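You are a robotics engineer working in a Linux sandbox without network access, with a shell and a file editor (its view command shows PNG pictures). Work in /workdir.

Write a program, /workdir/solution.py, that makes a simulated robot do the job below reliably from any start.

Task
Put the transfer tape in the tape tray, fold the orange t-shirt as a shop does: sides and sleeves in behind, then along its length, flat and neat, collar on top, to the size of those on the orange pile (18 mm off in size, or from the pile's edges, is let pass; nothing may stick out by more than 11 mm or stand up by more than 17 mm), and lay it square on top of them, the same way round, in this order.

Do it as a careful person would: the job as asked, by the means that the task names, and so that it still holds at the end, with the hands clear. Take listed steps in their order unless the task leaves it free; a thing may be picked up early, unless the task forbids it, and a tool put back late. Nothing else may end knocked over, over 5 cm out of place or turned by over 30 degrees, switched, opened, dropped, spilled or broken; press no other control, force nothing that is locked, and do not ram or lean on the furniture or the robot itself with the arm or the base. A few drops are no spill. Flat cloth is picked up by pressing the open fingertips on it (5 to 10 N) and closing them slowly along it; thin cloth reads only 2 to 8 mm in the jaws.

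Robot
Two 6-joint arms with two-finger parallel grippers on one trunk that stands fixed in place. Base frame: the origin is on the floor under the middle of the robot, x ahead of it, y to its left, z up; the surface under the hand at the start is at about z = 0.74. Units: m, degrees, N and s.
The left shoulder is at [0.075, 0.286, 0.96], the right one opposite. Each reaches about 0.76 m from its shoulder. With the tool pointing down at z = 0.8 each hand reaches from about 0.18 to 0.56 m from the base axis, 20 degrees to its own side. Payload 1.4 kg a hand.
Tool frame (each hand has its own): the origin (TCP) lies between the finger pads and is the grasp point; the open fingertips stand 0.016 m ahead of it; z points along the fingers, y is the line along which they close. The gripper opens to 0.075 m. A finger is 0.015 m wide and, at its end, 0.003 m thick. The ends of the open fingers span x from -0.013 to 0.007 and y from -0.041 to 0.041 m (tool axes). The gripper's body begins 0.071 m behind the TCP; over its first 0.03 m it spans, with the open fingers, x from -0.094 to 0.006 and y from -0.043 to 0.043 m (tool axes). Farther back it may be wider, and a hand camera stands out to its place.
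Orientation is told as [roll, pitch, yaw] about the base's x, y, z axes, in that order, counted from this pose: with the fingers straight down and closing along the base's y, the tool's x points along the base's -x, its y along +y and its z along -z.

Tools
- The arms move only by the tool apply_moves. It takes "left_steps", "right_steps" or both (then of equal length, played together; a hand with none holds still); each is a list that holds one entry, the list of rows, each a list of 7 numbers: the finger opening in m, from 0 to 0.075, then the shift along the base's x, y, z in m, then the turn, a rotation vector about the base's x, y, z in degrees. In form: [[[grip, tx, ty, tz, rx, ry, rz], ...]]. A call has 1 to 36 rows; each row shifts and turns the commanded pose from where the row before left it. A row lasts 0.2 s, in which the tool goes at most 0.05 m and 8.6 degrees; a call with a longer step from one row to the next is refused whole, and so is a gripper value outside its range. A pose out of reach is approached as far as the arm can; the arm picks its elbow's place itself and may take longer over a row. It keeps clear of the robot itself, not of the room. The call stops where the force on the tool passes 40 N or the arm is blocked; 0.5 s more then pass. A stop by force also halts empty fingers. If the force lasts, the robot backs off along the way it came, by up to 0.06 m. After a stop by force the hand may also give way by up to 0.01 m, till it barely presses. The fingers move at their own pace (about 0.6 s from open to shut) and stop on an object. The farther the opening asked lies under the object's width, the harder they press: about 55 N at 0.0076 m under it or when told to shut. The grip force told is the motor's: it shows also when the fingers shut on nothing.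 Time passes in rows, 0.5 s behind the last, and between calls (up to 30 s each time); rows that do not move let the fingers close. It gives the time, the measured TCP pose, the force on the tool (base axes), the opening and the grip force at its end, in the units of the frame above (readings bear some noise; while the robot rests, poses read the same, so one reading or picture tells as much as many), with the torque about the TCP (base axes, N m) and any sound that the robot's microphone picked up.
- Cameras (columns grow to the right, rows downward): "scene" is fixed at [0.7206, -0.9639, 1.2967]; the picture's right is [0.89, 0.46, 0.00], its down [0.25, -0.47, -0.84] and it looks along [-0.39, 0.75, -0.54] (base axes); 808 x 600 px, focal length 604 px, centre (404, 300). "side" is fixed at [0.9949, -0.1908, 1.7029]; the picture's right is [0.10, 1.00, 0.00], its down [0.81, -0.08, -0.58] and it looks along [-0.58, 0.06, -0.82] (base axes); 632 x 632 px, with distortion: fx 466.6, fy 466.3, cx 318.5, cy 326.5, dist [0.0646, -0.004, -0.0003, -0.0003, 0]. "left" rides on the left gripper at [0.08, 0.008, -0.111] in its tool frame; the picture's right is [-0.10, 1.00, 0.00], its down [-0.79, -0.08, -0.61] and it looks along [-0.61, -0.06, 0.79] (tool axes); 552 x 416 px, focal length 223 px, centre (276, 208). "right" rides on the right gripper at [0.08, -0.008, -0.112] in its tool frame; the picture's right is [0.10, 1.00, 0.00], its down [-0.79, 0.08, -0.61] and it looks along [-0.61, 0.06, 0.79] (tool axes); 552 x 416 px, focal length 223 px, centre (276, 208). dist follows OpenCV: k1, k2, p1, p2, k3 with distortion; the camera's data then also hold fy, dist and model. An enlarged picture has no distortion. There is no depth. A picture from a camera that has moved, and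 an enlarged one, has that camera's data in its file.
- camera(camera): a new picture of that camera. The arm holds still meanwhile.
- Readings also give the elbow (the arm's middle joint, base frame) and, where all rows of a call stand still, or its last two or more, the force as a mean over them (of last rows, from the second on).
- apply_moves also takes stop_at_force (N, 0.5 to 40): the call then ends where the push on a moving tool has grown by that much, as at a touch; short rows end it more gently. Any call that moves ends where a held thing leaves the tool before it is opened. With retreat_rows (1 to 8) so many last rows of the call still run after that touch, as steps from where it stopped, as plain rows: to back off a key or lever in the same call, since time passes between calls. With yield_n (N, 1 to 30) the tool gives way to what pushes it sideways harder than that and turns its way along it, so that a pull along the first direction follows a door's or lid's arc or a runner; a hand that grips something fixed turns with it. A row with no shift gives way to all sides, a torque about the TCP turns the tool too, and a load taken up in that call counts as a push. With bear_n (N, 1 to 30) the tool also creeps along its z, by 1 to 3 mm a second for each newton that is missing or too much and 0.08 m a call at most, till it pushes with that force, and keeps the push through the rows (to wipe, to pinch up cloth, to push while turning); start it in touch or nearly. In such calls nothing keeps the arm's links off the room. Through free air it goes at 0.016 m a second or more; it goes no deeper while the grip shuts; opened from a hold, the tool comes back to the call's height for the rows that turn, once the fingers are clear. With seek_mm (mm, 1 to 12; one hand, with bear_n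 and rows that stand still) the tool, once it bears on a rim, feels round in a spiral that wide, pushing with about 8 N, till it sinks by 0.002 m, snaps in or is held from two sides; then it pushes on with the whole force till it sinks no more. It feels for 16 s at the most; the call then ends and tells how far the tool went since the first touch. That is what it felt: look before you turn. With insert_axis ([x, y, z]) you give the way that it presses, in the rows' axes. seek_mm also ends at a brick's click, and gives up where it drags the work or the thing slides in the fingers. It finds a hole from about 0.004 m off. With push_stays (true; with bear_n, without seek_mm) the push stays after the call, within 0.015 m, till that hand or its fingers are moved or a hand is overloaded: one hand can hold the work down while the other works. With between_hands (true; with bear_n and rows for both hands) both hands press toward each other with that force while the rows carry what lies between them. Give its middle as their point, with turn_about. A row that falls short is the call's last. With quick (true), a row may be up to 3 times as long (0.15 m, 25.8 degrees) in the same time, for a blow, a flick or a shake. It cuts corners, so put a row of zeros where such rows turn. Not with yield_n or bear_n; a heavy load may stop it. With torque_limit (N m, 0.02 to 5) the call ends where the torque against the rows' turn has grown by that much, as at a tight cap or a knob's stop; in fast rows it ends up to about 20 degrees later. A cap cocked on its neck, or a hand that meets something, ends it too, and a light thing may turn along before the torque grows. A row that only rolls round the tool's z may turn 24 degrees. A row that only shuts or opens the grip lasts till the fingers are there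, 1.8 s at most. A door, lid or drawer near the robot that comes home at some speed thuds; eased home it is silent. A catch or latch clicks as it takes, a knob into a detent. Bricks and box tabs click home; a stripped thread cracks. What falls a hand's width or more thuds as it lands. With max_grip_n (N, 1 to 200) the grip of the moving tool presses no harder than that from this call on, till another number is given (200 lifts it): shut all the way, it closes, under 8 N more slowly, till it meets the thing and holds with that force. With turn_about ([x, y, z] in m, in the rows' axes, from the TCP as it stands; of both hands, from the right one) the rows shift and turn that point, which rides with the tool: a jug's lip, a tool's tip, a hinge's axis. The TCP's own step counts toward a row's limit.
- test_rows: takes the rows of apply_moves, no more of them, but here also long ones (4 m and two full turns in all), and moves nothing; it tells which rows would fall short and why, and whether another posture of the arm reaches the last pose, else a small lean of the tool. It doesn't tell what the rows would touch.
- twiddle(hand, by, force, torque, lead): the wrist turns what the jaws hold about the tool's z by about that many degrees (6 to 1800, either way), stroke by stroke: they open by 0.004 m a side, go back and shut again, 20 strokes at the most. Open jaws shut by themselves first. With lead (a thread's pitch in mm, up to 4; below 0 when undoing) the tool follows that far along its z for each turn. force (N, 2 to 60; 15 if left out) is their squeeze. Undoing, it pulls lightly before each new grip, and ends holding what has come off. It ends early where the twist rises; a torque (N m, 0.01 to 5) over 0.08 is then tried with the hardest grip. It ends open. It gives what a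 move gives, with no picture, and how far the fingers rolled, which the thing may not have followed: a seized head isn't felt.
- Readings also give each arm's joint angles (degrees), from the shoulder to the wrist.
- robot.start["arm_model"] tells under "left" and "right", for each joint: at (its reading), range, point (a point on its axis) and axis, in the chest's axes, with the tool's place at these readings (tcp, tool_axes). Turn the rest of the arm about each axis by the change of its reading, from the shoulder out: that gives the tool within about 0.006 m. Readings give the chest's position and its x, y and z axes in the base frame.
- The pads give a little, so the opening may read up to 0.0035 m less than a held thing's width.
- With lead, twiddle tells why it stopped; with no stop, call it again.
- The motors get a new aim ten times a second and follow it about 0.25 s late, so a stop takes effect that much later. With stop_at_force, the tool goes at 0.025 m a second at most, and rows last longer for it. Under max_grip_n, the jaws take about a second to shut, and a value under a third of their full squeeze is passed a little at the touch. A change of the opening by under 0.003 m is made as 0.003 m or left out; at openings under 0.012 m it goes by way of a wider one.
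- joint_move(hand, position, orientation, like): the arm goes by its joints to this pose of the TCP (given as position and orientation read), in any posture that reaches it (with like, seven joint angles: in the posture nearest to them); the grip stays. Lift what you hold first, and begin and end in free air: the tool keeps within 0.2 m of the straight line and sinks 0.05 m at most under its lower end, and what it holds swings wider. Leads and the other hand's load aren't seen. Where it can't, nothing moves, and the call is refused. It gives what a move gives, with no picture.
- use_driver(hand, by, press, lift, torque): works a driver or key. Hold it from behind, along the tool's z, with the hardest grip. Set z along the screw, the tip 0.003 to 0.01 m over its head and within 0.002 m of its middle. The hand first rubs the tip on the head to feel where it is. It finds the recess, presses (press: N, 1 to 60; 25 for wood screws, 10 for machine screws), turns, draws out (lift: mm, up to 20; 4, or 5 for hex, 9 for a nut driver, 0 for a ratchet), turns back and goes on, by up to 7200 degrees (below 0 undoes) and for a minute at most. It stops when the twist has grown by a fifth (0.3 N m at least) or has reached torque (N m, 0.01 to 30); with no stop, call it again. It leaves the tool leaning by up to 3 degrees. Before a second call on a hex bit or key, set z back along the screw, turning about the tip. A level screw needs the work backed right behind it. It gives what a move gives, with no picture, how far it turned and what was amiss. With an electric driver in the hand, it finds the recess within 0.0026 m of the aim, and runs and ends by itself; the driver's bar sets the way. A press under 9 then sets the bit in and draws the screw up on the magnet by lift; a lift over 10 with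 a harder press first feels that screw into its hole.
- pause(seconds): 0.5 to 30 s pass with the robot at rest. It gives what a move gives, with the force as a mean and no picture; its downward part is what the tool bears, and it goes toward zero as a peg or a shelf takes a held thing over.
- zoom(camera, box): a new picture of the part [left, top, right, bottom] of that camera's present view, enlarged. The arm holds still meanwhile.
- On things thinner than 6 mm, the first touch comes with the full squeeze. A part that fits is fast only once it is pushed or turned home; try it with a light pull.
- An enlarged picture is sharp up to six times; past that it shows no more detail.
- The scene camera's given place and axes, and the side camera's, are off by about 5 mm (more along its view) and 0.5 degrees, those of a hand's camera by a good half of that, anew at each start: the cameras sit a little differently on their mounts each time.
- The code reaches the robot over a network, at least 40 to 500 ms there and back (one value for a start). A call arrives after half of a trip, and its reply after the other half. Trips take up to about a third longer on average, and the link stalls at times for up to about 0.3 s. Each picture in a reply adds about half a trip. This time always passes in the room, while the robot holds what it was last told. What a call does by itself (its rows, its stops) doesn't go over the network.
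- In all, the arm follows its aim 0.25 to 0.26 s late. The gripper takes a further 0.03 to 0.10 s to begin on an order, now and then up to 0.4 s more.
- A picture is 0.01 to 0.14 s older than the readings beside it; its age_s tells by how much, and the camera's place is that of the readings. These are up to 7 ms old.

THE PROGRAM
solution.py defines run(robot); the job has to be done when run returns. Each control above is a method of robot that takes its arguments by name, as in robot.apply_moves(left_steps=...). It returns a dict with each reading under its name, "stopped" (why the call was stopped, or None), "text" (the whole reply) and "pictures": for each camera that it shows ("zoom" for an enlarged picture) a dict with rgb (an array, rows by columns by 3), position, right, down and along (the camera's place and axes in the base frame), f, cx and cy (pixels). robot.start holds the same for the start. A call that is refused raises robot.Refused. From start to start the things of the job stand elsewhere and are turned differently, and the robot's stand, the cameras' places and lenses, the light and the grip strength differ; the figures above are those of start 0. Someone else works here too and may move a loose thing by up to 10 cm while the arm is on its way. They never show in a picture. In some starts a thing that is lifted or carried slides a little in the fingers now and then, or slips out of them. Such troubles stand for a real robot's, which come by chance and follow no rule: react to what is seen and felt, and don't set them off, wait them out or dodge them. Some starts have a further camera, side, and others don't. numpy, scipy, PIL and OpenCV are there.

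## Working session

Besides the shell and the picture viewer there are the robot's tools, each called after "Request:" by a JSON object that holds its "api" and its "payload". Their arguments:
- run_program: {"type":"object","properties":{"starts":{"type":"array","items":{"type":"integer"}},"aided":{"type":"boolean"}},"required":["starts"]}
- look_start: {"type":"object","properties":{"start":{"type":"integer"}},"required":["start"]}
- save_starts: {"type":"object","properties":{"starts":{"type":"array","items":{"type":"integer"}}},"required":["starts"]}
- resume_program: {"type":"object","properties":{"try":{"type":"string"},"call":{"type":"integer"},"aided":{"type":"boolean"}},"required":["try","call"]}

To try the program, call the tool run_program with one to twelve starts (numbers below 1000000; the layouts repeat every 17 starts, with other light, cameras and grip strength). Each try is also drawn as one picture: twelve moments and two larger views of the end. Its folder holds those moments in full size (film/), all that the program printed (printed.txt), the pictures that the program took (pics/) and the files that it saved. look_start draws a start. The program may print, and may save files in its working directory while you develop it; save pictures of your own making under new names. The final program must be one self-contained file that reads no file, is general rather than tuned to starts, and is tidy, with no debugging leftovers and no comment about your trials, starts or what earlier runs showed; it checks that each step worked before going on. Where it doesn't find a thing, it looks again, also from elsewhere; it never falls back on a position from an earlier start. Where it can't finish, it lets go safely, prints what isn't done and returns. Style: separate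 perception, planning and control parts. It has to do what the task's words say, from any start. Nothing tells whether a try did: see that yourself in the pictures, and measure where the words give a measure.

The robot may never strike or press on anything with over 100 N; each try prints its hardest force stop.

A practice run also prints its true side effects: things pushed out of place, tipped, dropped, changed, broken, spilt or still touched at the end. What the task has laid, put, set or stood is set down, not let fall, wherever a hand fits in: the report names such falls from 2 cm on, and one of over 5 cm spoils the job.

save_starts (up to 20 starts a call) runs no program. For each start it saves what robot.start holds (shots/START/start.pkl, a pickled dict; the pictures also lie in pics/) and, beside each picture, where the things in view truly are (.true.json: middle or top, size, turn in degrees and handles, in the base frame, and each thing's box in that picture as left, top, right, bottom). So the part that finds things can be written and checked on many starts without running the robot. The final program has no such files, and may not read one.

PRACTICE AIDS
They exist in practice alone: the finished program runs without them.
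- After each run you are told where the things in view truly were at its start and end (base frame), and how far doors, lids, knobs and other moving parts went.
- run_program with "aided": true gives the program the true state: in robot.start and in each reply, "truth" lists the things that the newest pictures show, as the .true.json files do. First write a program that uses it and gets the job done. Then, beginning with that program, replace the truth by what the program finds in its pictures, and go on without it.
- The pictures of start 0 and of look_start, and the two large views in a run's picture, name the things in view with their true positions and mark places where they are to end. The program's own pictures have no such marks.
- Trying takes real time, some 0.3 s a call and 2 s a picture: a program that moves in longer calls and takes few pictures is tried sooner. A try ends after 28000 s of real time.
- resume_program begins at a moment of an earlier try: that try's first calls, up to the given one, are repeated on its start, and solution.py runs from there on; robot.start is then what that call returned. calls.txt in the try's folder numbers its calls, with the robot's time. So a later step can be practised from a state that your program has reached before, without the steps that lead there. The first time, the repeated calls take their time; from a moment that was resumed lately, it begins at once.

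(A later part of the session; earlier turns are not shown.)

```bash
cd /workdir/src; cat d_plan.py e_ctl.py
```

```text
# ---------------------------------------------------------------- planning

MOUNTING_PLATE = (np.array([0, 0, 0.875]), np.array([0.18, 0.44, 0.015]))
FAR_EDGE = 0.735
LINE_OF_SIGHT = unit(np.array([-0.3, 0, 1]))
HANDOVER = np.array([0.42, 0, CLOTH])
CARRY_HEIGHT = 0.04
SHIRT_MIDDLE = 0.23
HALF_LENGTH = 0.243
# Dragged by a corner, a folded shirt follows like a trailer this long and at this angle to its collar.
TRAILER, TRAILER_ANGLE, TRAILER_ANGLE_ON_PILE = 0.2, 38, 45
FRICTION_RADIUS = 0.095
# Where each corner of the folded shirt is pinched: in from its end, in from its side, and the tool's yaw.
CORNER_GRIPS = ((0.005, 0.017, -90), (0.022, 0.002, 0), (0.022, 0.002, 0), (0.03, 0.002, 0))
# After a miss, a pinch is set this much farther in from the cloth's edge.
DEEPER = 0.003


def raised(pose, height):
    return pose[0] + height * UP, pose[1]


def step_of(paths, index):
    return {hand: path[index] for hand, path in paths.items()}


def frames_between(start, pivot, place, heading, count=10):
    """The frames of cloth that is turned about a point of its axis while this moves to a place."""
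    return [Frame(Frame(start.at(pivot) + share * (2 - share) * (place - start.at(pivot)), angle).at(-pivot), angle)
            for share in np.linspace(0, 1, count) for angle in [start.heading + share * wrap(heading - start.heading)]]


class Planner:
    """Finds poses and paths within the arms' range and clear of the robot, the pile and the tray."""

    def __init__(self, arms):
        self.arms = arms
        self.pile = self.tray = None

    def boxes(self):
        return [box for box in (self.pile, self.tray) if box]

    def faults(self, tips, axes):
        """For each step of a path, how far it leaves the arms' range or comes too near to something."""
        found, balls = [], {}
        for hand in tips:
            beyond, balls[hand] = self.arms[hand].posture(tips[hand], axes[hand])
            x, z = balls[hand][..., 0], balls[hand][..., 2]
            plate = length(np.maximum(np.abs(balls[hand] - MOUNTING_PLATE[0]) - MOUNTING_PLATE[1], 0))
            column = length(np.maximum(np.abs(balls[hand] - self.arms[hand].base) - 0.04 * UP, 0))
            room = np.min([z - TABLE] + [np.hypot(np.maximum(outside(balls[hand], box), 0), np.maximum(z - box.top, 0))
                                         for box in self.boxes()], 0)
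            found += [beyond, 500 * (BALL_RADII + 0.016 - plate), 500 * (BALL_RADII + 0.07 - column)[:, :10],
                      500 * (BALL_RADII + 0.008 - room)[:, 1:], 500 * (BALL_RADII + x - FAR_EDGE)]
        if len(tips) == 2:
            gaps = length(balls['left'][:, :, None] - balls['right'][:, None]) - BALL_RADII[:, None] - BALL_RADII
            found.append(500 * (0.028 - gaps.min(2)))
        return np.maximum(np.hstack(found), 0)

    def worst_faults(self, hand, tips, axes):
        return self.faults({hand: tips}, {hand: axes}).max(1)

    def eased(self, paths, level=(), fixed=()):
        """Leans and turns the tools as little as it takes to make the fingertips' paths possible.

        At the steps in `level` both fingertips of a hand stay equally high; those in `fixed` stay as they are.
        """
        hands = list(paths)
        count = len(paths[hands[0]])
        tips = {hand: np.array([tip for tip, _ in paths[hand]]) for hand in hands}
        wanted = {hand: np.array([axes for _, axes in paths[hand]]) for hand in hands}
        levelled, free = np.zeros((count, 1)), np.ones((count, 1))
        levelled[list(level)], free[list(fixed)] = 40, 0

        def turned(changes):
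            return {hand: turn(change * FLAT) @ turn(change * UP) @ wanted[hand]
                    for hand, change in zip(hands, np.hsplit(changes * free, len(hands)))}

        def costs(x):
            changes = x.reshape(count, -1)
            axes = turned(changes)
            return np.hstack([levelled * np.array([axes[hand][:, 2, 1] for hand in hands]).T,
                              changes * np.tile([1, 1, 2.5], len(hands)) / 30,
                              np.diff(changes * free, axis=0, prepend=(changes * free)[:1]) / 15,
                              self.faults(tips, axes)]).ravel()

        x = np.zeros(count * 3 * len(hands))
        if self.faults(tips, wanted).max() > 0:
            block = np.ones((len(costs(x)) // count, 3 * len(hands)))
            x = least_squares(costs, x, jac_sparsity=kron(diags([1., 1.], [0, -1], (count, count)), block),
                              x_scale=10., ftol=1e-4, max_nfev=150).x
        axes = turned(x.reshape(count, -1))
        self.last = (self.faults(tips, axes).max(), np.abs(x.reshape(count, -1)).max(0).round())  # DEV
        return {hand: list(zip(tips[hand], axes[hand])) for hand in hands}

    def swing(self, starts, goals, clearance, count=7):
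        """Ways through free air round the arms' bases, with a clearance over what lies beneath them."""
        def polar(base, tip, axes):
            azimuth = heading_of(tip - base)
            lean = unit(np.cross(axes[:, 2], UP)) * np.degrees(np.arccos(np.clip(-axes[2, 2], -1, 1)))
            twist = wrap(heading_of(-(turn(-lean) @ axes)[:, 0]) - azimuth)
            return np.r_[length((tip - base) * FLAT), azimuth, max(tip[2], TABLE + clearance), twist, lean]

        paths = {}
        for hand, goal in goals.items():
            base, paths[hand] = self.arms[hand].base, [starts[hand]]
            for reach, azimuth, z, twist, *lean in np.linspace(polar(base, *starts[hand]), polar(base, *goal), count):
                tip = base + reach * toward(azimuth)
                z = max([z] + [box.top + clearance for box in self.boxes() if outside(tip, box) < 0.06])
                paths[hand].append((at_height(tip, z), turn(lean) @ tool(azimuth + twist)))
            paths[hand].append(goal)
        return {hand: path[1:] for hand, path in self.eased(paths, fixed=[0, -1]).items()}

    def rest_pose(self, hand):
        return at_height(self.arms[hand].base + [0.28, 0.06 * SIDE[hand], 0], 0.9), tool(-50 * SIDE[hand])

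    def view_pose(self, hand, target, distance, twist=0., slant=(0., 0.), divide=None, floor=0.83):
        """A pose from which the camera sees the target, on the hand's own side of y = divide.

        The twist of the tool and the slant of the look (outward, inward to the other arm) are wishes,
        counted from the arm's line and mirrored for the right hand.
        """
        arm, side = self.arms[hand], SIDE[hand]
        azimuth = heading_of(target - arm.base)
        out, left = toward(azimuth), toward(azimuth + 90)
        twists, outward, leftward, scales = np.array(list(product(
            range(-105, 106, 15), range(-21, 57, 7), range(-30, 31, 10), (1, 0.85, 0.7)))).T
        axes = turn(leftward[:, None] * out - outward[:, None] * left) @ turn(twists[:, None] * UP) @ tool(azimuth)
        sight = axes @ LINE_OF_SIGHT
        tips = target - distance * scales[:, None] * sight - axes @ CAMERA
        wished = turn(-side * slant[1] * out - slant[0] * left) @ -UP
        cost = (np.abs(twists - side * twist) / 60 + 4 * length(sight - wished) + 4 * (1 - scales)
                + 5 * self.worst_faults(hand, tips, axes) + 500 * np.maximum(floor - tips[:, 2], 0))
        if divide is not None:
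            over = side * (divide - arm.posture(tips, axes)[1][..., 1]) + BALL_RADII + 0.015
            cost += 500 * np.maximum(over.max(1), 0)
        return tips[cost.argmin()], axes[cost.argmin()]

    def roll_grips(self, hand, places):
        """Poses that hold the roll at the places, all with the least lean that reaches them, or None."""
        twists, options = np.arange(-100, 101, 10), []
        for lean in range(0, 57, 4):
            poses, total = [], lean / 20
            for place in places:
                yaws = heading_of(place - self.arms[hand].base) + twists
                axes = np.array([tool(yaw, lean, yaw) for yaw in yaws])
                tips = place + (0.006 + lean / 20000) * UP + 0.008 * axes[..., 2] * FLAT
                fingers = tips + np.array([-0.045, 0.045])[:, None, None] * axes[..., 1]
                cost = np.abs(twists) / 90 + 500 * np.maximum(0.012 - outside(fingers, self.pile).min(0), 0)
                cost += sum(5 * self.worst_faults(hand, tips + rise * UP, axes) for rise in (0, CARRY_HEIGHT))
                poses.append((tips[cost.argmin()], axes[cost.argmin()]))
                total += cost.min()
            options.append((total, poses))
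        total, poses = min(options, key=lambda option: option[0])
        return poses if total < 12 else None

    def crowding(self, frames, outline):
        """How much cloth that passes through the frames would rub on the pile or the tray, or leave the table."""
        points = np.array([frame.world(rim(outline)) for frame in frames])
        room = np.min([outside(points, box) for box in self.boxes()] + [FAR_EDGE - points[..., 0]], 0).min(1)
        return (np.maximum(0.03 - room, 0) ** 2).sum() / 0.01 ** 2

    def slide(self, frames, contacts):
        """Paths of fingertips that bear on the cloth at (u, v, yaw), and draw it taut, while it passes through the frames."""
        middle, paths = np.mean(list(contacts.values()), 0)[:2], {}
        for hand, (*spot, yaw) in contacts.items():
            paths[hand] = [(frame.at(*spot + V['spread'] * min(1, step / 3) * unit(spot - middle)), tool(frame.heading + yaw))
                           for step, frame in enumerate(frames)]
        return self.eased(paths, level=range(len(frames)))

    def spin(self, shirt):
        """Turns the flat shirt to lie across the robot's front, collar to the right."""
        options = [frames_between(shirt.frame, SHIRT_MIDDLE, np.array([0.4, y, CLOTH]), 95)
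                   for y in np.arange(-0.14, 0.15, 0.01)]
        frames = min(options, key=lambda frames: self.crowding(frames + 3 * frames[-1:], SHIRT)
                     + 20 * abs(frames[-1].at(SHIRT_MIDDLE)[1]))
        return self.slide(frames, {'left': (0.36, 0.125, -35), 'right': (0.075, -0.15, -65)}), frames[-1]

    def flip(self, shirt, fold):
        """Lifts the shirt by the line of its far fold and lays it face down, that fold next to the robot."""
        laid = Frame([0.195 + fold, shirt.at(SHIRT_MIDDLE)[1] - SHIRT_MIDDLE], 90)
        paths = {}
        for hand, u in (('left', 0.45), ('right', 0.05)):
            start, end = shirt.at(u, -fold - 0.003), laid.at(u + 0.004 * SIDE[hand], fold)
            top = np.array([0.62, end[1], CLOTH + 0.385])
            tips = [start + share * (top - start) * [share, share, 1] for share in (0, 0.08, 0.3, 0.55, 0.8, 1)]
            tips += [end + 0.01 * UP + share * (top - end - 0.01 * UP) for share in (0.85, 0.65, 0.45, 0.27, 0.12, 0)]
            yaws = np.interp(range(12), [0, 5], [shirt.heading - 90, 0]) - 90 * SIDE[hand]
            leans = np.interp(range(12), [7, 11], [0, 25])
            paths[hand] = [(tip, tool(yaw, lean, 180)) for tip, yaw, lean in zip(tips, yaws, leans)]
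        return self.eased(paths, level=[0]), laid

    def fold_over(self, fold, grips):
        """Arches from points, gripped at a yaw that changes on the way, over a line at a distance from the fold."""
        paths = {}
        for hand, (start, width, first, last, lean) in grips.items():
            radius = -fold.local(start)[1] - width - 0.015
            paths[hand] = [(start + radius * (1 - np.cos(angle)) * fold.across
                            + (0.55 * radius * np.sin(angle) + 0.018 * min(1, angle)) * UP,
                            tool(fold.heading + np.interp(angle, [0.4, 2.6], [first, last]),
                                 lean * angle / np.pi, fold.heading + 90))
                           for angle in np.radians([0, 25, 60, 90, 120, 150, 180])]
        return self.eased(paths, level=[0])

    def side_fold(self, fold, hem_corner, cuff, width, deeper):
        """Folds the second side in by the hem's corner and the sleeve's tip; a little narrower at the sleeve."""
        tip = cuff.at(0.02 + deeper, 0.014 + deeper)
        yaw = min(range(0, -36, -5), key=lambda yaw: -yaw / 5 + self.worst_faults(
            'right', tip[None], tool(fold.heading + yaw, 15, fold.heading + yaw)[None])[0])
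        log('   sleeve yaw', yaw)  # DEV
        return self.fold_over(fold, {
            'left': (hem_corner + (0.015 + deeper) * (fold.across - fold.along), width, -180, -180, 0),
            'right': (tip, width - V['taper'], yaw, yaw / 2 + V['spsi'], 15)})

    def strip_slide(self, strip):
        """Turns the strip to where both hands can fold it along its length."""
        options = []
        for heading, y in product(range(36, 61, 4), np.arange(-0.26, 0.05, 0.015)):
            fold = Frame([0.25, y], heading)
            frames = frames_between(strip.frame, 0.35, fold.at(0.41), heading)
            options.append((self.crowding(frames + 3 * [frames[-1], fold], strip.shape)
                            + (abs(y + 0.17) / 0.05) ** 2 + (abs(heading - 42) / 10) ** 2, frames))
        cost, frames = min(options, key=lambda option: option[0])
        self.cost = cost  # DEV
        return self.slide(frames, {'left': (0.4, 0, -90), 'right': (0.05, 0, -90)}), frames[-1]

    def shoulders(self, frame, grips, steps, level=()):
        """Paths of the hands that hold the shoulders, through steps of (advance, height, lean)."""
        return self.eased({hand: [(frame.at(u + advance, v - V['slack'] * SIDE[hand] * (height > 0)) + height * UP,
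                                   turn(lean * frame.across) @ tool(frame.heading - 90 - 25 * SIDE[hand]))
                                  for advance, height, lean in steps] for hand, (u, v) in grips.items()}, level)

    def collar_lift(self, strip, grips):
        """Lifts the strip by its shoulders, which draws the hem nearer."""
        return self.shoulders(strip, grips, [(0, 0, 0), (0, 0.03, 0), (-0.012, 0.12, 0), (-0.04, 0.21, 0),
                                             (-0.08, 0.265, 0)], [0])

    def collar_lay(self, hem, grips):
        """Lays the lifted shoulders on the hem (a frame at its middle), the collar flush with it."""
        return self.shoulders(hem, {hand: (-u - V['short'], v) for hand, (u, v) in grips.items()},
                              [(-0.185, 0.215, 0), (-0.12, 0.16, 7), (-0.06, 0.105, 13), (-0.015, 0.05, 20),
                               (0, 0.022, 20), (0, 0.016, 20)])

    def packet_slide(self, packet):
        """Brings the folded shirt to where its way onto the pile begins."""
        pile, outline = self.pile.frame, rectangle(-1, 1, -1, 1) * [packet.length / 2, packet.width / 2]
        options = [frames_between(packet.frame, 0, pile.at(0.155 - back, 0.36), pile.heading + 45)
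                   for back in np.arange(0, 0.1, 0.01)]
        frames = min(options, key=lambda frames: self.crowding(frames[-1:], outline)
                     + 100 * length(frames[-1].origin - options[0][-1].origin))
        return self.slide(frames, {'right': (0, 0, -45)}), frames[-1]

    def drag(self, packet, deeper, count=16):
        """Tows the folded shirt by the right end of its fold up onto the pile, so that it ends in line with it."""
        grip, top = corners_of(packet.shape)[0] + [0.005 + deeper, 0.016 + deeper], self.pile.top
        first = toward(packet.frame.heading + TRAILER_ANGLE)
        last = toward(self.pile.frame.heading + V['final'])
        start, end = packet.frame.at(*grip) + TRAILER * first, self.pile.frame.at(*grip + [V['early'], 0]) + TRAILER * last
        way = length(end - start)
        knots = np.array([start, start - 0.3 * way * first, end + 0.45 * way * last, end])
        t = np.linspace(0, 1, count)[:, None]
        axle = np.hstack([(1 - t) ** 3, 3 * t * (1 - t) ** 2, 3 * t ** 2 * (1 - t), t ** 3]) @ knots
        ahead = unit(np.hstack([(1 - t) ** 2, 2 * t * (1 - t), t ** 2]) @ np.diff(knots, axis=0))
        tips = axle + TRAILER * ahead
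        gone = np.r_[0, np.cumsum(length(np.diff(tips, axis=0)))]
        tips[:, 2] = np.interp(gone, [0, 0.07, gone[-1] - 0.08, gone[-1]], [CLOTH, top + V['top'], top + V['top'], top + 0.018])
        yaws = heading_of(-ahead) - TRAILER_ANGLE - 90
        return self.eased({'right': [(tip, tool(yaw)) for tip, yaw in zip(tips, yaws)]}, level=[0])

    def misplacement(self, frame):
        """How a shirt in this frame lies off the pile: along, across, and turned (as the way of a corner)."""
        turned = np.radians(wrap(frame.heading - self.pile.frame.heading))
        return np.r_[self.pile.frame.local(frame.origin), CORNER_RADIUS * turned]

    def tug(self, frame, corners, misses):
        """The largest of the outward pulls at corners that together square the shirt on the pile.

        A corner is shunned where it is awkward to reach, and by the number of misses at it.
        """
        grips, ways, effects = [], [], []
        for corner, diagonal, (*inset, yaw), missed in zip(corners, DIAGONALS, CORNER_GRIPS, misses):
            tip = at_height(corner - np.add(inset, DEEPER * missed) * diagonal @ frame.axes, self.pile.top + 0.012)
            leaning = np.array([tool(frame.heading + yaw, lean, frame.heading + yaw) for lean in (0, -15, 15, -25, 25)])
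            awkward = self.worst_faults('right', np.tile(tip, (5, 1)), leaning) + 0.1 * np.arange(5)
            grips.append((tip, leaning[awkward.argmin()]))
            lever = (tip - frame.origin) * FLAT
            for angle in range(-50, 51, 10):
                pull = toward(heading_of(lever) + angle)
                spin = np.cross(lever, pull) / FRICTION_RADIUS ** 2
                ways.append(pull + np.cross(spin, lever))
                effort = 0.1 * (1 + missed + awkward.min()) * length(ways[-1])
                effects.append([*self.pile.frame.axes @ pull, CORNER_RADIUS * spin[2], effort])
        amounts = nnls(np.transpose(effects), np.r_[-self.misplacement(frame), 0])[0]
        ways = (amounts[:, None] * ways).reshape(4, -1, 3).sum(1)
        best = length(ways).argmax()
        tip, axes = grips[best]
        inward = np.sign(dot(frame.origin - tip, axes[:, 1])) * axes[:, 1]
        goal = tip + ways[best] + V['tugin'] * inward
        log('   tug at', best, self.pile.frame.local(tip), 'by', (1000 * ways @ self.pile.frame.axes.T).round().astype(int).tolist())  # DEV
        path = [tip, tip + 0.014 * UP + 0.008 * inward, goal + 0.014 * UP, goal + 0.006 * UP]
        return self.eased({'right': [(point, axes) for point in path]}, level=range(len(path))), inward, best


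# ---------------------------------------------------------------- control

ROW_TIME = 0.2
WIDE_OPEN = 0.075
DOWNWARD = [0, 0, -1]
CLEARANCE = 0.1
HOVER_HEIGHT = 0.06
# What the fingers read on a pleat of one layer of cloth, and on one of the shirt's front and back together.
THIN_PINCH, THICK_PINCH = 0.0014, 0.0025


class Hands:
    """Moves both hands in true poses, and takes their pictures."""

    def __init__(self, robot):
        self.robot, self.reply = robot, robot.start
        chest, axes = np.array(robot.start['chest position']), np.array(robot.start['chest axes'])
        self.arms = {}
        for hand in HANDS:
            joints = np.array(robot.start['arm_model'][hand]['point']) @ axes + chest
            self.arms[hand] = Arm(at_height(joints[0], joints[1][2]))
        self.planner = Planner(self.arms)
        self.opening = dict.fromkeys(HANDS, WIDE_OPEN)

    def reading(self, hand):
        axes = Rotation.from_euler('xyz', self.reply[hand + '_orientation'], degrees=True).as_matrix() @ tool(0)
        return np.array(self.reply[hand + '_position']) + axes @ FINGERTIP, axes

    def pose(self, hand):
        return self.arms[hand].true_pose(self.reading(hand))

    def gap(self, hand):
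        return self.reply[hand + '_finger_gap']

    def look(self, hands):
        """A picture of each hand's camera, once the arms have come to rest."""
        for _ in range(4):
            before = [self.reading(hand)[0] for hand in hands]
            self.reply = self.robot.pause(seconds=0.5)
            if length(np.array([self.reading(hand)[0] for hand in hands]) - before).max() < 0.001:
                break
        return [View(self.picture(hand), self.arms[hand], self.reading(hand), self.gap(hand)) for hand in hands]

    def picture(self, hand):
        return self.robot.camera(camera=hand)['pictures'][hand]

    def send(self, rows, **options):
        for first in range(0, max(map(len, rows.values())), 36):
            steps = {hand + '_steps': [np.array(part[first:first + 36], float).tolist()] for hand, part in rows.items()}
            self.reply = self.robot.apply_moves(**steps, **options)
            if self.reply['stopped']:
                break
        self.opening.update({hand: part[-1][0] for hand, part in rows.items()})

    def grip(self, hands, *openings, **options):
        self.send({hand: [[opening] + [0] * 6 for opening in openings] for hand in hands}, **options)

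    def follow(self, paths, speed, opening=None, since=None, **options):
        """Goes through the poses, from where the hands are or by the steps from the poses in `since`."""
        aims = {hand: [self.arms[hand].reading_for(since[hand]) if since else self.reading(hand)]
                + [self.arms[hand].reading_for(pose) for pose in path] for hand, path in paths.items()}
        places = {hand: np.array([tip - axes @ FINGERTIP for tip, axes in aim]) for hand, aim in aims.items()}
        turns = {hand: Rotation.from_matrix([axes for _, axes in aim]) for hand, aim in aims.items()}
        times = np.max([np.maximum(length(np.diff(places[hand], axis=0)) / speed,
                                   np.degrees((turns[hand][1:] * turns[hand][:-1].inv()).magnitude()) / 42)
                        for hand in paths], 0)
        clock = np.r_[0, np.cumsum(times + 1e-6)]
        ticks = np.linspace(0, clock[-1], int(np.ceil(clock[-1] / ROW_TIME)) + 1)
        rows = {}
        for hand in paths:
            shifts = np.diff([np.interp(ticks, clock, line) for line in places[hand].T]).T
            tools = Slerp(clock, turns[hand])(ticks)
            rows[hand] = np.c_[np.full(len(shifts), self.opening[hand] if opening is None else opening),
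                               shifts, (tools[1:] * tools[:-1].inv()).as_rotvec(degrees=True)]
        self.send(rows, **options)

    def off(self, goals):
        return max(length(self.pose(hand)[0] - goal[0]) for hand, goal in goals.items())

    def settle(self, goals, tolerance=0.002):
        """Makes up for what the soft joints fall short of a pose; tells whether the hands are near it."""
        for share in (1, 1, 0.6):
            if self.off(goals) > tolerance:
                self.follow({hand: [(share * tip + (1 - share) * self.pose(hand)[0], axes)]
                             for hand, (tip, axes) in goals.items()}, 0.08)
        log('   unsettled', *[(1000 * (self.pose(h)[0] - p[0])).round(1) for h, p in goals.items()]) if self.off(goals) > 0.006 else 0  # DEV
        return self.off(goals) < 0.015

    def swing(self, goals, opening=None, clearance=CLEARANCE, speed=0.24):
        self.follow(self.planner.swing({hand: self.pose(hand) for hand in goals}, goals, clearance), speed, opening)
        return self.off(goals) < 0.035

    def rest(self, hands):
        for hand in hands:
            if self.off({hand: self.planner.rest_pose(hand)}) > 0.035:
                self.swing({hand: self.planner.rest_pose(hand)})

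    def travel(self, goals, opening):
        """Goes through free air; where that is held up, one hand after the other, by way of their rests."""
        if not self.swing(goals, opening):
            log('   travel held up', self.off(goals))  # DEV
            self.rest(HANDS)
            if not all([self.swing({hand: goal}, opening) for hand, goal in goals.items()]):
                raise Mishap('a hand does not get to its place')

    def hover(self, poses, opening):
        self.travel({hand: raised(pose, HOVER_HEIGHT) for hand, pose in poses.items()}, opening)

    def press(self, poses, force):
        """Sets the open fingertips down at the poses and bears on them."""
        self.settle({hand: raised(pose, 0.032) for hand, pose in poses.items()}, 0.004)
        if not self.settle({hand: raised(pose, 0.01) for hand, pose in poses.items()}):
            raise Mishap('a hand does not get to its place')
        log('   over', *[(1000 * (self.pose(h)[0] - p[0])).round(1) for h, p in poses.items()])  # DEV
        self.send({hand: [[self.opening[hand]] + [0] * 6] * 6 for hand in poses}, bear_n=force, insert_axis=DOWNWARD)
        log('   bear', *[(1000 * (self.pose(h)[0] - p[0])).round(1) for h, p in poses.items()])  # DEV

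    def slide(self, paths):
        """Takes the cloth along under the open fingertips."""
        self.press(step_of(paths, 0), 4)
        self.follow(step_of(paths, slice(1, None)), 0.09, since=step_of(paths, 0), bear_n=4, insert_axis=DOWNWARD)
        log('   slid', *[(1000 * (self.pose(h)[0] - p[-1][0])).round(1) for h, p in paths.items()])  # DEV
        self.follow({hand: [(at_height(path[-1][0], self.pose(hand)[0][2]), path[-1][1])] for hand, path in paths.items()},
                    0.05, bear_n=4, insert_axis=DOWNWARD)
        self.withdraw(paths)

    def pinch(self, poses, thickness, creep=np.zeros(3)):
        """Pinches up at least this thickness of cloth and lifts it a little; the hands shift by `creep` while the fingers shut."""
        self.press(poses, 8)
        openings = [*np.arange(max(self.opening[hand] for hand in poses) - 0.01, 0.0115, -0.01), 0]
        step = creep / len(openings) - 1e-4 * UP
        self.send({hand: [[opening, *step, 0, 0, 0] for opening in openings] for hand in poses})
        log('   shut', *[(1000 * (self.pose(h)[0] - p[0])).round(1) for h, p in poses.items()], [self.gap(h) for h in poses])  # DEV
        self.follow({hand: [raised(self.pose(hand), 0.025)] for hand in poses}, 0.1)
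        log('   lift', *[(1000 * (self.pose(h)[0] - p[0])).round(1) for h, p in poses.items()], [self.gap(h) for h in poses])  # DEV
        if min(map(self.gap, poses)) < thickness:
            raise Mishap('the cloth cannot be pinched up')

    def carry(self, paths, speed):
        """Takes pinched cloth along the paths; where the arms are held up, on from the next step."""
        done, count = 1, max(map(len, paths.values()))
        while done < count:
            self.follow(step_of(paths, slice(done, None)), speed)
            log('   carried', *[(1000 * (self.pose(h)[0] - p[-1][0])).round(1) for h, p in paths.items()], [self.gap(h) for h in paths])  # DEV
            done += 1 + np.argmin([self.off(step_of(paths, index)) for index in range(done, count)])
            if not self.holds_cloth(paths) and done < count / 2:
                self.follow(step_of(paths, slice(done - 1, 0, -1)), speed)
                raise Mishap('the cloth slipped from the fingers')

    def holds_cloth(self, hands):
        return min(map(self.gap, hands)) > THIN_PINCH / 2

    def stroke_out(self, ends, way):
        """Lets go low over the cloth and moves on, so that the pinched ends lie down flat."""
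        self.settle(ends)
        self.grip(ends, 0.02)
        self.follow(self.planner.eased({hand: [(tip + share * way, axes) for share in (0.5, 1)]
                                        for hand, (tip, axes) in ends.items()}), 0.06)
        self.withdraw(ends)

    def let_go(self):
        """Sets down whatever the hands have shut on, and opens them."""
        tips = {hand: self.pose(hand)[0] for hand in HANDS if self.opening[hand] == 0}
        if tips:
            floors = {hand: max([CLOTH] + [box.top for box in self.planner.boxes() if outside(tip, box) < 0.02])
                      for hand, tip in tips.items()}
            self.follow({hand: [(at_height(tip, floors[hand] + 0.01), self.pose(hand)[1])] for hand, tip in tips.items()}, 0.08)
            self.release(tips, min(max(map(self.gap, tips)) + 0.02, WIDE_OPEN))

    def holds_roll(self, hand):
        return 0.03 < self.gap(hand) < 0.06

    def withdraw(self, hands, distance=0.045):
        poses = {hand: self.pose(hand) for hand in hands}
        self.follow({hand: [(tip + distance * unit(UP - 2 * axes[:, 2]), axes)] for hand, (tip, axes) in poses.items()}, 0.12)

    def release(self, hands, opening=0.022, **options):
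        self.grip(hands, opening, **options)
        self.withdraw(hands)
```

```bash
cd /workdir/src; cat f_job.py z_dev.py x1.py ed.py off.py; cat ../tmp/sum.sh
```

```text
# ---------------------------------------------------------------- the job

ATTEMPTS = 4
# Looks at the flat shirt: the spot on it, distance, twist of the tool and slant.
SURVEY_LOOKS = (((0.42, 0.13), 0.24, 80, (15, 0)), ((0.40, 0.10), 0.32, 0, (15, 0)),
                ((0.19, 0.20), 0.2, -30, (20, 15)), ((0.12, 0.21), 0.24, -90, (0, 0)),
                ((0.03, 0.09), 0.22, 20, (0, 0)), ((0.13, 0.2), 0.22, 80, (0, -10)),
                ((0.2, 0.08), 0.36, 45, (0, 0)))
CLOTH_LOOKS = ((60, (5, 0), 0.32), (-20, (0, 0), 0.34), (100, (20, 10), 0.32), (-70, (0, -10), 0.36), (20, (25, -10), 0.38))


class Job:
    def __init__(self, robot):
        self.hands = Hands(robot)
        self.planner = self.hands.planner
        self.shirt = self.tape = self.hub = self.packet = None

    def look_at(self, targets, distance, twist=0., slant=(0., 0.), floor=0.83):
        """Pictures of one point for each hand given, taken together."""
        divide = (targets['left'][1] + targets['right'][1]) / 2 if len(targets) == 2 else None
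        self.hands.travel({hand: self.planner.view_pose(hand, at_height(target, TABLE), distance, twist, slant, divide, floor)
                           for hand, target in targets.items()}, WIDE_OPEN)
        return self.hands.look(targets)

    def look_over_table(self, x=0.42, twist=0.):
        return [view for y in (0.45, 0.14)
                for view in self.look_at({hand: (x, SIDE[hand] * y) for hand in HANDS}, 0.42, twist)]

    def search(self, name, find, views=()):
        """Looks for a thing in the views at hand, then all over the table."""
        found = find(views) if views else None
        for x, twist in ((0.42, 0), (0.55, 60), (0.3, -60)):
            if found is None:
                found = find(self.look_over_table(x, twist))
        if found is None:
            raise Trouble(f'the {name} is not to be seen')
        return found

    def survey(self):
        """Finds the shirt, by it the errors of both arms, and then the other things."""
        for attempt in range(ATTEMPTS):
            views = self.look_over_table(0.42 + 0.03 * attempt, 20 * attempt)
            shirt = match_shape(cloth_map(views, CLOTH), SHIRT, range(-180, 180, 4))[0]
            for (u, v), distance, twist, slant in SURVEY_LOOKS:
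                spots = sorted([shirt.at(u, v), shirt.at(u, -v)], key=lambda spot: -spot[1])
                views += self.look_at(dict(zip(HANDS, spots)), distance, twist, slant, 0.81)
            self.shirt, misfits = calibrate({'left': views[::2], 'right': views[1::2]}, shirt)
            log('shirt', self.shirt.origin, self.shirt.heading, np.round(misfits, 1), [a.errors.round(1).tolist() for a in self.hands.arms.values()])  # DEV
            if len(misfits) >= len(views) - 3 and np.percentile(misfits, 80) < 2:
                break
        else:
            raise Trouble('the shirt is not seen lying flat')
        self.planner.tray = self.search('tray', find_tray, views)
        self.tape = self.search('tape', find_tape, views)
        self.measure_pile(views)

    def look_round(self, target, find):
        """Looks at a folded shirt from three sides, and from farther off if it isn't found."""
        for attempt in range(ATTEMPTS):
            views = [view for twist, slant in ((-70, (0, -20)), (0, (0, 0)), (70, (0, 20)))
                     for view in self.look_at({'right': target}, 0.34 + 0.03 * attempt, twist + 10 * attempt, slant, 0.87)]
            try:
                return find(views)
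            except Trouble as trouble:
                log('   not found:', trouble)  # DEV
                if attempt == ATTEMPTS - 1:
                    raise

    def measure_pile(self, views):
        near = self.search('pile', lambda views: find_other_cloth(views, self.shirt), views)
        self.planner.pile, self.hub = self.look_round(near, lambda views: find_pile(views, near))
        log('pile', self.planner.pile.frame.origin, self.planner.pile.frame.heading, np.round(self.planner.pile[1:4], 4))  # DEV

    def check_pile(self):
        """Measures the pile anew if its print is no longer where it was."""
        views = self.look_at({'right': self.hub}, 0.34, floor=0.87)
        with suppress(Trouble):
            log('   hub moved', find_hub(views, self.hub, self.hub[2:]) - self.hub)  # DEV
            if length(find_hub(views, self.hub, self.hub[2:]) - self.hub) < 0.012:
                return
        self.planner.pile, self.hub = self.look_round(self.hub, lambda views: find_pile(views, self.hub))

    # ---- the tape

    def put_tape_away(self):
        """Brings the roll to the tray, by way of the table's middle if no one hand reaches both."""
        for _ in range(2 * ATTEMPTS):
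            tray = self.planner.tray
            owner = 'left' if tray.frame.origin[1] > 0 else 'right'
            views = self.look_at({owner: tray.frame.origin}, 0.27)
            tray = self.planner.tray = self.search('tray', find_tray, views)
            if outside(self.tape, tray) < 0:
                self.tape = self.search('tape', find_tape, views)
            log('tape', self.tape, 'tray', tray.frame.origin)  # DEV
            if outside(self.tape, tray) < -0.015:
                return
            grips = self.planner.roll_grips(owner, [self.tape, tray.frame.origin + 0.003 * UP])
            hand = owner if grips else next(hand for hand in HANDS if hand != owner)
            grips = grips or self.planner.roll_grips(hand, [self.tape, HANDOVER])
            if not grips:
                raise Trouble('the tape is out of reach')
            self.hands.rest([other for other in HANDS if other != hand])
            self.tape = self.search('tape', find_tape, self.carry_tape(hand, *grips, tray if hand == owner else None))
            self.hands.rest([hand] if hand != owner else [])
        raise Trouble('the tape does not get into the tray')

    def carry_tape(self, hand, grip, goal, tray):
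        """One try at moving the roll; gives pictures of where the try ended."""
        hands = self.hands
        hands.hover({hand: grip}, WIDE_OPEN)
        views = hands.look([hand])
        seen = find_tape(views)
        log('   grip', hand, grip[0], grip[1][:, 2], 'seen', seen)  # DEV
        if seen is None or length((seen - self.tape) * FLAT) > 0.022:
            return views
        grip = grip[0] + (seen - self.tape) * FLAT, grip[1]
        hands.settle({hand: raised(grip, 0.025)})
        hands.settle({hand: grip})
        hands.grip([hand], 0, max_grip_n=15)
        taken = hands.pose(hand)
        log('   taken', taken[0], hands.gap(hand))  # DEV
        if hands.holds_roll(hand):
            goal = raised(goal, taken[0][2] - grip[0][2] + 0.001)
            hands.settle({hand: raised(taken, CARRY_HEIGHT)}, 0.005)
            hands.swing({hand: raised(goal, CARRY_HEIGHT)}, None, 0.016, 0.16)
        if hands.holds_roll(hand):
            hands.settle({hand: raised(goal, CARRY_HEIGHT)}, 0.005)
            if tray and not tray_is_under(hands.look([hand])[0], tray):
                log('   tray gone')  # DEV
                goal = taken
                hands.swing({hand: raised(goal, CARRY_HEIGHT)}, None, 0.016, 0.16)
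            hands.settle({hand: goal}, 0.003)
        log('   down', hands.pose(hand)[0], hands.gap(hand))  # DEV
        hands.release([hand], 0.064, max_grip_n=200)
        return self.look_at({hand: hands.pose(hand)[0]}, 0.24)

    # ---- looking at the shirt

    @property
    def width(self):
        return self.planner.pile.width - V['less']

    def see_cloth(self, shape, spots, measure=lambda *seen: None):
        """Looks at the shirt, more and more, till its known outline is found and can be measured."""
        views, expected = [], self.shirt
        for twist, slant, distance in CLOTH_LOOKS:
            views += self.look_at({hand: self.shirt.at(*spot) for hand, spot in spots.items()}, distance, twist, slant)
            if len(views) >= 2 * len(spots):
                frame, agreement = match_shape(cloth_map(views, CLOTH, self.planner.pile), shape,
                                               expected.heading + np.arange(-30, 31, 3))
                log('   seen', frame.origin, frame.heading, agreement)  # DEV
                if agreement > 0.6:
                    with suppress(Trouble):
                        outline = outline_of(views, CLOTH + 0.002, self.planner.pile)
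                        self.shirt = fit_shape(outline, frame, shape)
                        return Cloth(self.shirt, shape, measure(self.shirt, outline, self.width / 2))
        raise Trouble('the shirt does not lie as it should')

    def see_flat(self):
        return self.see_cloth(SHIRT, {'left': (0.36, 0), 'right': (0.12, 0)})

    def see_open_side(self):
        return self.see_cloth(folded_outline(left=self.width / 2), {'left': (0.36, -0.01), 'right': (0.12, -0.03)},
                              measure_open_side)

    def see_strip(self):
        """The shirt with both sides in; its frame then lies midway between the folds."""
        half = self.width / 2
        strip = self.see_cloth(folded_outline(half, half), {'left': (0.32, 0), 'right': (0.05, 0)}, measure_strip)
        self.shirt, width, shoulders = strip.marks
        log('strip', self.shirt.origin, self.shirt.heading, 'width %.4f' % width, shoulders)  # DEV
        truth(self.shirt)  # DEV
        return Cloth(self.shirt, strip.shape, (width, shoulders))

    def see_packet(self):
        self.hands.rest(['left'])
        self.packet = self.look_round(self.shirt.origin, lambda views: find_packet(views, self.shirt))
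        log('packet', self.packet.frame.origin, self.packet.frame.heading, 'turned', self.packet.frame.heading - self.shirt.heading, np.round(self.packet[1:4], 4))  # DEV
        truth(self.packet.frame)  # DEV
        self.shirt = self.packet.frame
        return self.packet

    def see_on_pile(self):
        pile = self.planner.pile
        return self.look_round(pile.frame.origin, lambda views: find_on_pile(views, self.packet, pile))

    # ---- handling the shirt

    def handle(self, see, act, cloth=None):
        """Acts on the shirt as it was seen; after a mishap, lets go, looks again and tries anew."""
        for attempt in range(ATTEMPTS):
            try:
                return act(see() if attempt or not cloth else cloth, attempt)
            except Mishap as mishap:
                log('   MISHAP', mishap)  # DEV
                self.hands.let_go()
                if attempt == ATTEMPTS - 1:
                    raise

    def approach(self, cloth, paths, opening, attempt):
        """Brings the hands over the paths' beginning; on a first try, checks that the shirt still lies there."""
        log('   plan %.2f' % self.planner.last[0], self.planner.last[1])  # DEV
        self.hands.hover(step_of(paths, 0), opening)
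        if not attempt and not lies_at(self.hands.look(paths), cloth.frame, cloth.shape, self.planner.pile):
            raise Mishap('the shirt was moved')

    def take(self, cloth, paths, opening, thickness, attempt):
        self.approach(cloth, paths, opening + DEEPER * attempt, attempt)
        self.hands.pinch(step_of(paths, 0), thickness * 0.9 ** attempt)

    def slide_into_place(self, see, plan, cloth=None):
        """Slides the shirt till it is seen where the plan wants it; gives that last sight of it."""
        def slide(cloth, attempt):
            paths, goal = plan(cloth)
            self.approach(cloth, paths, 0.07, attempt)
            self.hands.slide(paths)
            return goal

        for _ in range(ATTEMPTS):
            self.shirt = goal = self.handle(see, slide, cloth)
            cloth = see()
            middle = cloth.shape.mean(0)
            log('slid to', goal.at(*middle), goal.heading, 'off', cloth.frame.at(*middle) - goal.at(*middle), cloth.frame.heading - goal.heading)  # DEV
            if abs(wrap(cloth.frame.heading - goal.heading)) < 12 and length(cloth.frame.at(*middle) - goal.at(*middle)) < 0.035:
                return cloth
        raise Trouble('the shirt does not slide into place')

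    def flip(self, shirt, attempt):
        paths, laid = self.planner.flip(shirt.frame, self.width / 2)
        self.take(shirt, paths, V['fopen'], THICK_PINCH, attempt)
        self.hands.carry(step_of(paths, slice(6)), 0.18)
        self.hands.carry(step_of(paths, slice(5, None)), 0.14)
        self.hands.release(HANDS)
        self.shirt = laid

    def fold_side(self, shirt, attempt):
        fold, hem_corner, cuff = shirt.marks
        log('flipped', self.shirt.origin, self.shirt.heading, 'near', self.shirt.local(fold.origin), fold.heading, 'hem', self.shirt.local(hem_corner), 'sleeve', self.shirt.local(cuff.origin))  # DEV
        paths = self.planner.side_fold(fold, hem_corner, cuff, self.width, DEEPER * attempt)
        self.take(shirt, paths, 0.028, THIN_PINCH, attempt)
        self.hands.carry(paths, 0.12)
        if V['settle']: self.hands.settle(step_of(paths, -1), 0.004)
        self.hands.release(HANDS)
        self.shirt = Frame(fold.at(0, -self.width / 2), fold.heading)

    def fold_collar(self, strip, attempt):
        width, shoulders = strip.marks
        grips = {hand: point + [V['depth'] + DEEPER * attempt, 0] for hand, point in shoulders.items()}
        paths = self.planner.collar_lift(strip.frame, grips)
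        self.take(strip, paths, 0.03, 0.0021, attempt)
        self.hands.carry(paths, 0.14)
        hem = find_hem(outline_of(self.hands.look(HANDS), CLOTH + 0.004, self.planner.pile), strip.frame, width)
        log('   hem', strip.frame.local(hem.origin), hem.heading - strip.frame.heading, grips)  # DEV
        paths = self.planner.collar_lay(hem, grips)
        log('   lay', self.planner.last)  # DEV
        self.hands.carry({hand: [self.hands.pose(hand)] + path[:-1] for hand, path in paths.items()}, 0.12)
        self.hands.stroke_out(step_of(paths, -1), 0.06 * hem.along)
        self.shirt = Frame(hem.at(-HALF_LENGTH / 2), hem.heading)

    def drag(self, packet, attempt):
        self.check_pile()
        paths = self.planner.drag(packet, DEEPER * attempt)
        self.take(packet, paths, 0.05, THICK_PINCH, attempt)
        self.hands.carry(step_of(paths, slice(10)), 0.09)  # DEV
        snap('drag', self.planner.pile.frame.at(0.08, 0.1), 0.4, ('scene',))  # DEV
        paths = step_of(paths, slice(9, None))  # DEV
        self.hands.carry(paths, 0.09)
        self.hands.settle(step_of(paths, -1))
        self.hands.release(['right'], 0.03)

    def tug(self, paths, inward):
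        """Pinches a corner from outside, with the inner finger all but at rest, and pulls it."""
        log('   plan %.2f' % self.planner.last[0], self.planner.last[1])  # DEV
        self.hands.hover(step_of(paths, 0), 0.04)
        self.hands.pinch(step_of(paths, 0), THIN_PINCH, 0.016 * inward)
        self.hands.carry(paths, 0.05)
        self.hands.settle(step_of(paths, -1))
        self.hands.release(['right'], 0.03)

    # ---- the steps

    def fold_first_side(self):
        """Turns the shirt across, lifts it by the line of one fold and lays it face down with that side on its back."""
        shirt = self.slide_into_place(self.see_flat, self.planner.spin, Cloth(self.shirt, SHIRT, None))
        self.handle(self.see_flat, self.flip, shirt)

    def fold_second_side(self):
        self.handle(self.see_open_side, self.fold_side)

    def fold_in_half(self):
        """Lifts the strip by its shoulders and lays them on the hem, so that the collar comes on top."""
        self.handle(self.see_strip, self.fold_collar, self.slide_into_place(self.see_strip, self.planner.strip_slide))

    def lay_on_pile(self):
        self.handle(self.see_packet, self.drag, self.slide_into_place(self.see_packet, self.planner.packet_slide))

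    def square_on_pile(self):
        """Tugs at the shirt's corners till it lies square; the more tugs it took, the more is let pass."""
        misses = np.zeros(4)
        for tolerance in np.linspace(0.006, 0.014, 9):
            frame, corners = self.see_on_pile()
            log('on pile', (1000 * self.planner.misplacement(frame)).round(1)); on_pile(self)  # DEV
            if length(self.planner.misplacement(frame)) < tolerance:
                return
            paths, inward, corner = self.planner.tug(frame, corners, misses)
            try:
                self.tug(paths, inward)
            except Mishap as mishap:
                log('   MISHAP', mishap)  # DEV
                self.hands.let_go()
                misses[corner] += 1
        raise Trouble('the shirt does not come to lie square')


# ---------------------------------------------------------------- dev
import os, re, pickle, time
np.set_printoptions(precision=4, suppress=True, linewidth=220)
def log(*a):
    with open('log.txt', 'a') as f: print(*a, file=f)
def which(): return int(re.search(r'start(\d+)', os.getcwd()).group(1))
class Tap:
    def __init__(s, robot, calls=0):
        s.robot = robot; s.start = dict(robot.start); s.Refused = robot.Refused; s.calls = calls; s.truth = {}; s.t0 = time.time(); s.t = 0; s.note(s.start); s.pics = dict(s.start.get('pictures') or {}); s.n = 0
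    def note(s, r):
        for t in r.get('truth') or []:
            if 'centre' in t and not (t['name'].startswith('folded') and t['centre'][2] < 0.76): s.truth[t['name']] = t
        s.t = r.get('t', s.t)
    def __getattr__(s, name):
        def call(**kw):
            r = getattr(s.robot, name)(**kw); s.calls += 1; s.note(r)
            if name == 'apply_moves':
                extra = [l for l in r['text'].split('\n') if not l.startswith(('t:', 'left_', 'right_', 'chest', 'left joints allow', 'right joints allow', 'stops so', 'hardest', 'truth'))]
                if extra: log('   NOTE', s.calls, extra)
                if r['stopped']: log('   STOPPED', s.calls, r['stopped'])
            return r
        return call
TAP = None; SEEN = []
_picture = Hands.picture
def picture(s, hand):
    p = _picture(s, hand)
    SEEN.append((TAP.calls, hand, {**p, 'rgb': cv2.imencode('.png', p['rgb'])[1]}, s.reading(hand), s.gap(hand), dict(TAP.truth), s.arms[hand].errors))
    return p
Hands.picture = picture
def say(job, tag, hands=HANDS):
    h = job.hands
    log('%-9s #%d t=%.0f rt=%.0f' % (tag, TAP.calls, TAP.t, time.time() - TAP.t0), *['| %s %s F%s gap %.1f' % (k[0], h.pose(k)[0], h.reply[k + '_force'], 1000 * h.gap(k)) for k in hands])
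def snap(tag, X, size=0.45, cams=('side',)):
    for c in cams:
        if c not in TAP.pics:
            try: TAP.pics[c] = TAP.camera(camera=c)['pictures'][c]
            except TAP.Refused: c = 'scene'; TAP.pics[c] = TAP.pics.get(c) or TAP.camera(camera=c)['pictures'][c]
        p = TAP.pics[c]; d = np.asarray(X) - p['position']; z = d @ p['along']
        u = p['f'] * (d @ p['right']) / z + p['cx']; v = p['f'] * (d @ p['down']) / z + p['cy']; s = p['f'] * size / z / 2; H, W = p['rgb'].shape[:2]
        box = [int(max(0, u - s * 1.33)), int(max(0, v - s)), int(min(W, u + s * 1.33)), int(min(H, v + s))]
        if box[2] - box[0] < 10 or box[3] - box[1] < 10: continue
        TAP.n += 1; cv2.imwrite('z%02d_%s_%s.jpg' % (TAP.n, tag, c), TAP.zoom(camera=c, box=box)['pictures']['zoom']['rgb'][:, :, ::-1])
def truth(frame=None, tag=''):
    t = TAP.truth.get('orange t-shirt')
    if t:
        f = (lambda p: (np.c_[frame.local(np.array(p).reshape(-1, 3)), np.array(p).reshape(-1, 3)[:, 2] - TABLE] * 1000).round().astype(int).tolist()) if frame else (lambda p: p)
        log('   TRUTH', tag, {k: f(t[k]) for k in ('corners', 'own_corners', 'neck')}, t['top_z'])
def on_pile(job):
    t = TAP.truth.get('folded orange t-shirt'); s = TAP.truth.get('orange t-shirt')
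    snap('pile', job.planner.pile.frame.origin + 0.04 * UP, 0.3, ('scene',))
    if t and s:
        T = Frame(t['centre'], t['yaw'] + 90); c = T.local(np.array(s['corners'])); c = c[np.argsort(heading_of(c - c.mean(0)))]; r = lambda p: (1000 * p).round().astype(int).tolist()
        log('   ONPILE mid', r(c.mean(0)), '%.1f' % np.mean((heading_of(c - c.mean(0)) % 90) - 45), 'ADCB', r(c), 'neck', r(T.local(np.array(s['neck']))), s['top_z'], 'pile seen', r(T.local(job.planner.pile.frame.origin)), '%.1f' % (job.planner.pile.frame.heading - T.heading))
def flat(o):
    if isinstance(o, Frame): return ('Frame', o.origin, o.heading)
    if isinstance(o, Box): return ('Box', [flat(x) for x in o])
    return o
def unflat(o):
    if isinstance(o, tuple) and isinstance(o[0], str): return Frame(*o[1:]) if o[0] == 'Frame' else Box(*map(unflat, o[1]))
    return o
def checkpoint(job, tag):
    log('== CHECKPOINT', tag, 'call', TAP.calls, 't=%.0f rt=%.0f' % (TAP.t, time.time() - TAP.t0))
    pickle.dump(dict(calls=TAP.calls, start={k: v for k, v in TAP.start.items() if k in ('arm_model', 'chest position', 'chest axes')}, reply={k: v for k, v in job.hands.reply.items() if k != 'pictures'}, opening=job.hands.opening,
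                     errors={h: a.errors for h, a in job.hands.arms.items()}, boxes=[flat(job.planner.pile), flat(job.planner.tray)], state={k: flat(v) for k, v in vars(job).items() if k not in ('hands', 'planner')}), open('state_%s.pkl' % tag, 'wb'))
def begin(robot, resume=None):
    global TAP
    st = pickle.load(open(resume, 'rb')) if resume else None
    TAP = Tap(robot, st['calls'] if st else 0)
    if st: TAP.start.update({**st['reply'], **st['start']})
    job = Job(TAP)
    if st:
        job.hands.opening = st['opening']
        for h in HANDS: job.hands.arms[h].errors = st['errors'][h]
        job.planner.pile, job.planner.tray = map(unflat, st['boxes'])
        for k, v in st['state'].items(): setattr(job, k, unflat(v))
    return job
def run(robot):
    import traceback
    try: main(robot)
    except Exception: log(traceback.format_exc())
    finally: pickle.dump(SEEN, open('seen.pkl', 'wb'))
def variants(k):
    V.update(less=0.005,taper=0.005,settle=k%2,spsi=[0,20][k//2%2],depth=0.02,inset=0.018,slack=0.003,short=0.03,top=0.06,final=45,early=0,tugin=0,spread=[0.006,0.012][k//4%2],fopen=[0.03,0.038][k//3%2]); log(V)
def main(robot):
    job = begin(robot); variants(which()%12)
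    for step in ('survey', 'put_tape_away', 'fold_first_side', 'fold_second_side', 'fold_in_half','lay_on_pile','square_on_pile'):
        getattr(job, step)(); checkpoint(job, step)
    job.hands.rest(HANDS)
def sub(f,a,b):
    s=open(f).read(); assert s.count(a)==1,(f,a,s.count(a)); open(f,'w').write(s.replace(a,b))
def between(f,a,b,new):
    s=open(f).read(); i=s.index(a); j=s.index(b,i) if b else len(s); open(f,'w').write(s[:i]+new+s[j:])
import sys, glob; sys.path.insert(0,'/workdir/tmp'); sys.path.insert(0,'/workdir/dev')
from sol import *
import sol
sol.log=print
from mont import mont
def load(run, state=None):
    seen=pickle.load(open(f'/workdir/runs/{run}/seen.pkl','rb'))
    arms={h:Arm(np.array([0.06,0.3*SIDE[h],0.96])) for h in HANDS}; views=[]
    for call,h,pic,reading,gap,tr,*e in seen:
        if e: arms[h].errors=e[0]
        pic['rgb']=cv2.imdecode(pic['rgb'],1); v=View(pic,arms[h],reading,gap); v.rgb=pic['rgb']; v.hand=h; v.call=call; v.truth=tr; views.append(v)
    if state:
        st=pickle.load(open(state if '/' in state else f'/workdir/runs/{run}/state_{state}.pkl','rb'))
        for h in HANDS: arms[h].errors=st['errors'][h]
    return arms,views
def true_shirt(t):
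    c=np.array(t['own_corners']); n=np.array(t['neck']); hem=c[np.argsort(-length(c-n))[:2]].mean(0)
    return Frame(n,heading_of(hem-n))
def overlay(v,polys=(),z=CLOTH,edges=True):
    im=v.rgb[:,:,::-1].copy()
    if edges:
        for p in v.edge: cv2.circle(im,tuple(int(x) for x in p),1,(255,0,0),-1)
    for P in polys:
        P=np.vstack([np.linspace(a,b,20) for a,b in zip(P,np.roll(P,-1,0))]); px=v.pixels(P)
        for a,b in zip(px,px[1:]):
            if a[0]!=-99 and b[0]!=-99: cv2.line(im,tuple(int(x*4-2) for x in a),tuple(int(x*4-2) for x in b),(0,255,0),1,cv2.LINE_AA,2)
    return im
def ortho(views,frame,box,z=0.75,cell=0.0009):
    """best-view mosaic, u to the right, v up"""
    G=np.dstack(np.meshgrid(np.arange(box[0],box[1],cell),np.arange(box[3],box[2],-cell))); P=frame.world(G); P[...,2]=z
    out=np.zeros(P.shape,np.uint8); best=np.full(P.shape[:2],9.)
    for v in views:
        px=v.pixels(P); im=sample(v.rgb[:,:,::-1].copy(),px); c=v.camera()[0]
        bad=cv2.dilate((sample(v.dark.astype(np.float32),px,1.)>0.5).astype(np.uint8)&(px[...,1]>165),np.ones((9,9)))>0
        bad|=(px.min(-1)<2)|(px[...,0]>550)|(px[...,1]>414)
        d=length(P-c)**2/(c[2]-z)+bad*3
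        m=d<best; out[m]=im[m]; best[m]=d[m]
    return out
def state(run,tag):
    st=pickle.load(open(f'/workdir/runs/{run}/state_{tag}.pkl','rb')); st['state']={k:unflat(v) for k,v in st['state'].items()}; st['pile']=unflat(st['boxes'][0]); return st
def label(im,t): cv2.putText(im,str(t),(4,18),0,0.6,(0,160,0),2); return im
def grid(ims,cols,out='/workdir/tmp/m.png'):
    H=max(i.shape[0] for i in ims); W=max(i.shape[1] for i in ims)
    ims=[np.pad(i,((0,H-i.shape[0]),(0,W-i.shape[1]),(0,0))) for i in ims]
    while len(ims)%cols: ims.append(ims[0]*0)
    cv2.imwrite(out,np.vstack([np.hstack(ims[i:i+cols]) for i in range(0,len(ims),cols)]))
for d in runs/$1_start*; do echo "=== ${d##*start} $(head -1 $d/log.txt | grep -oE "'(${2:-xx})': [0-9.]+" | tr -d "' " | tr '\n' ' ')"; grep -E "^strip|^packet|ONPILE|on pile \[|MISHAP|tug at|Trouble:|Error|unsettled|NOTE|STOPPED" $d/log.txt | sed -E 's/^strip.*width ([0-9.]+).*/S\1/; s/^packet.*turned (-?[0-9]+\.[0-9]).*\[([0-9. ]+) 0.765.*/P[\2]t\1/; s/ +/ /g; s/^ ONPILE (.*) pile seen.*/\n   \1\n/; s/NOTE ([0-9]+) ..(left|right) hand out of reach[^(]*\(row [0-9]+: (.{28}).*/N\1 \2 \3/; s/ tug at ([0-9]) \[[^]]*\] by/tug\1/' | cut -c1-170 | tr '\n' '|' | sed 's/||/\n/g; s/|$/\n/'; done
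```

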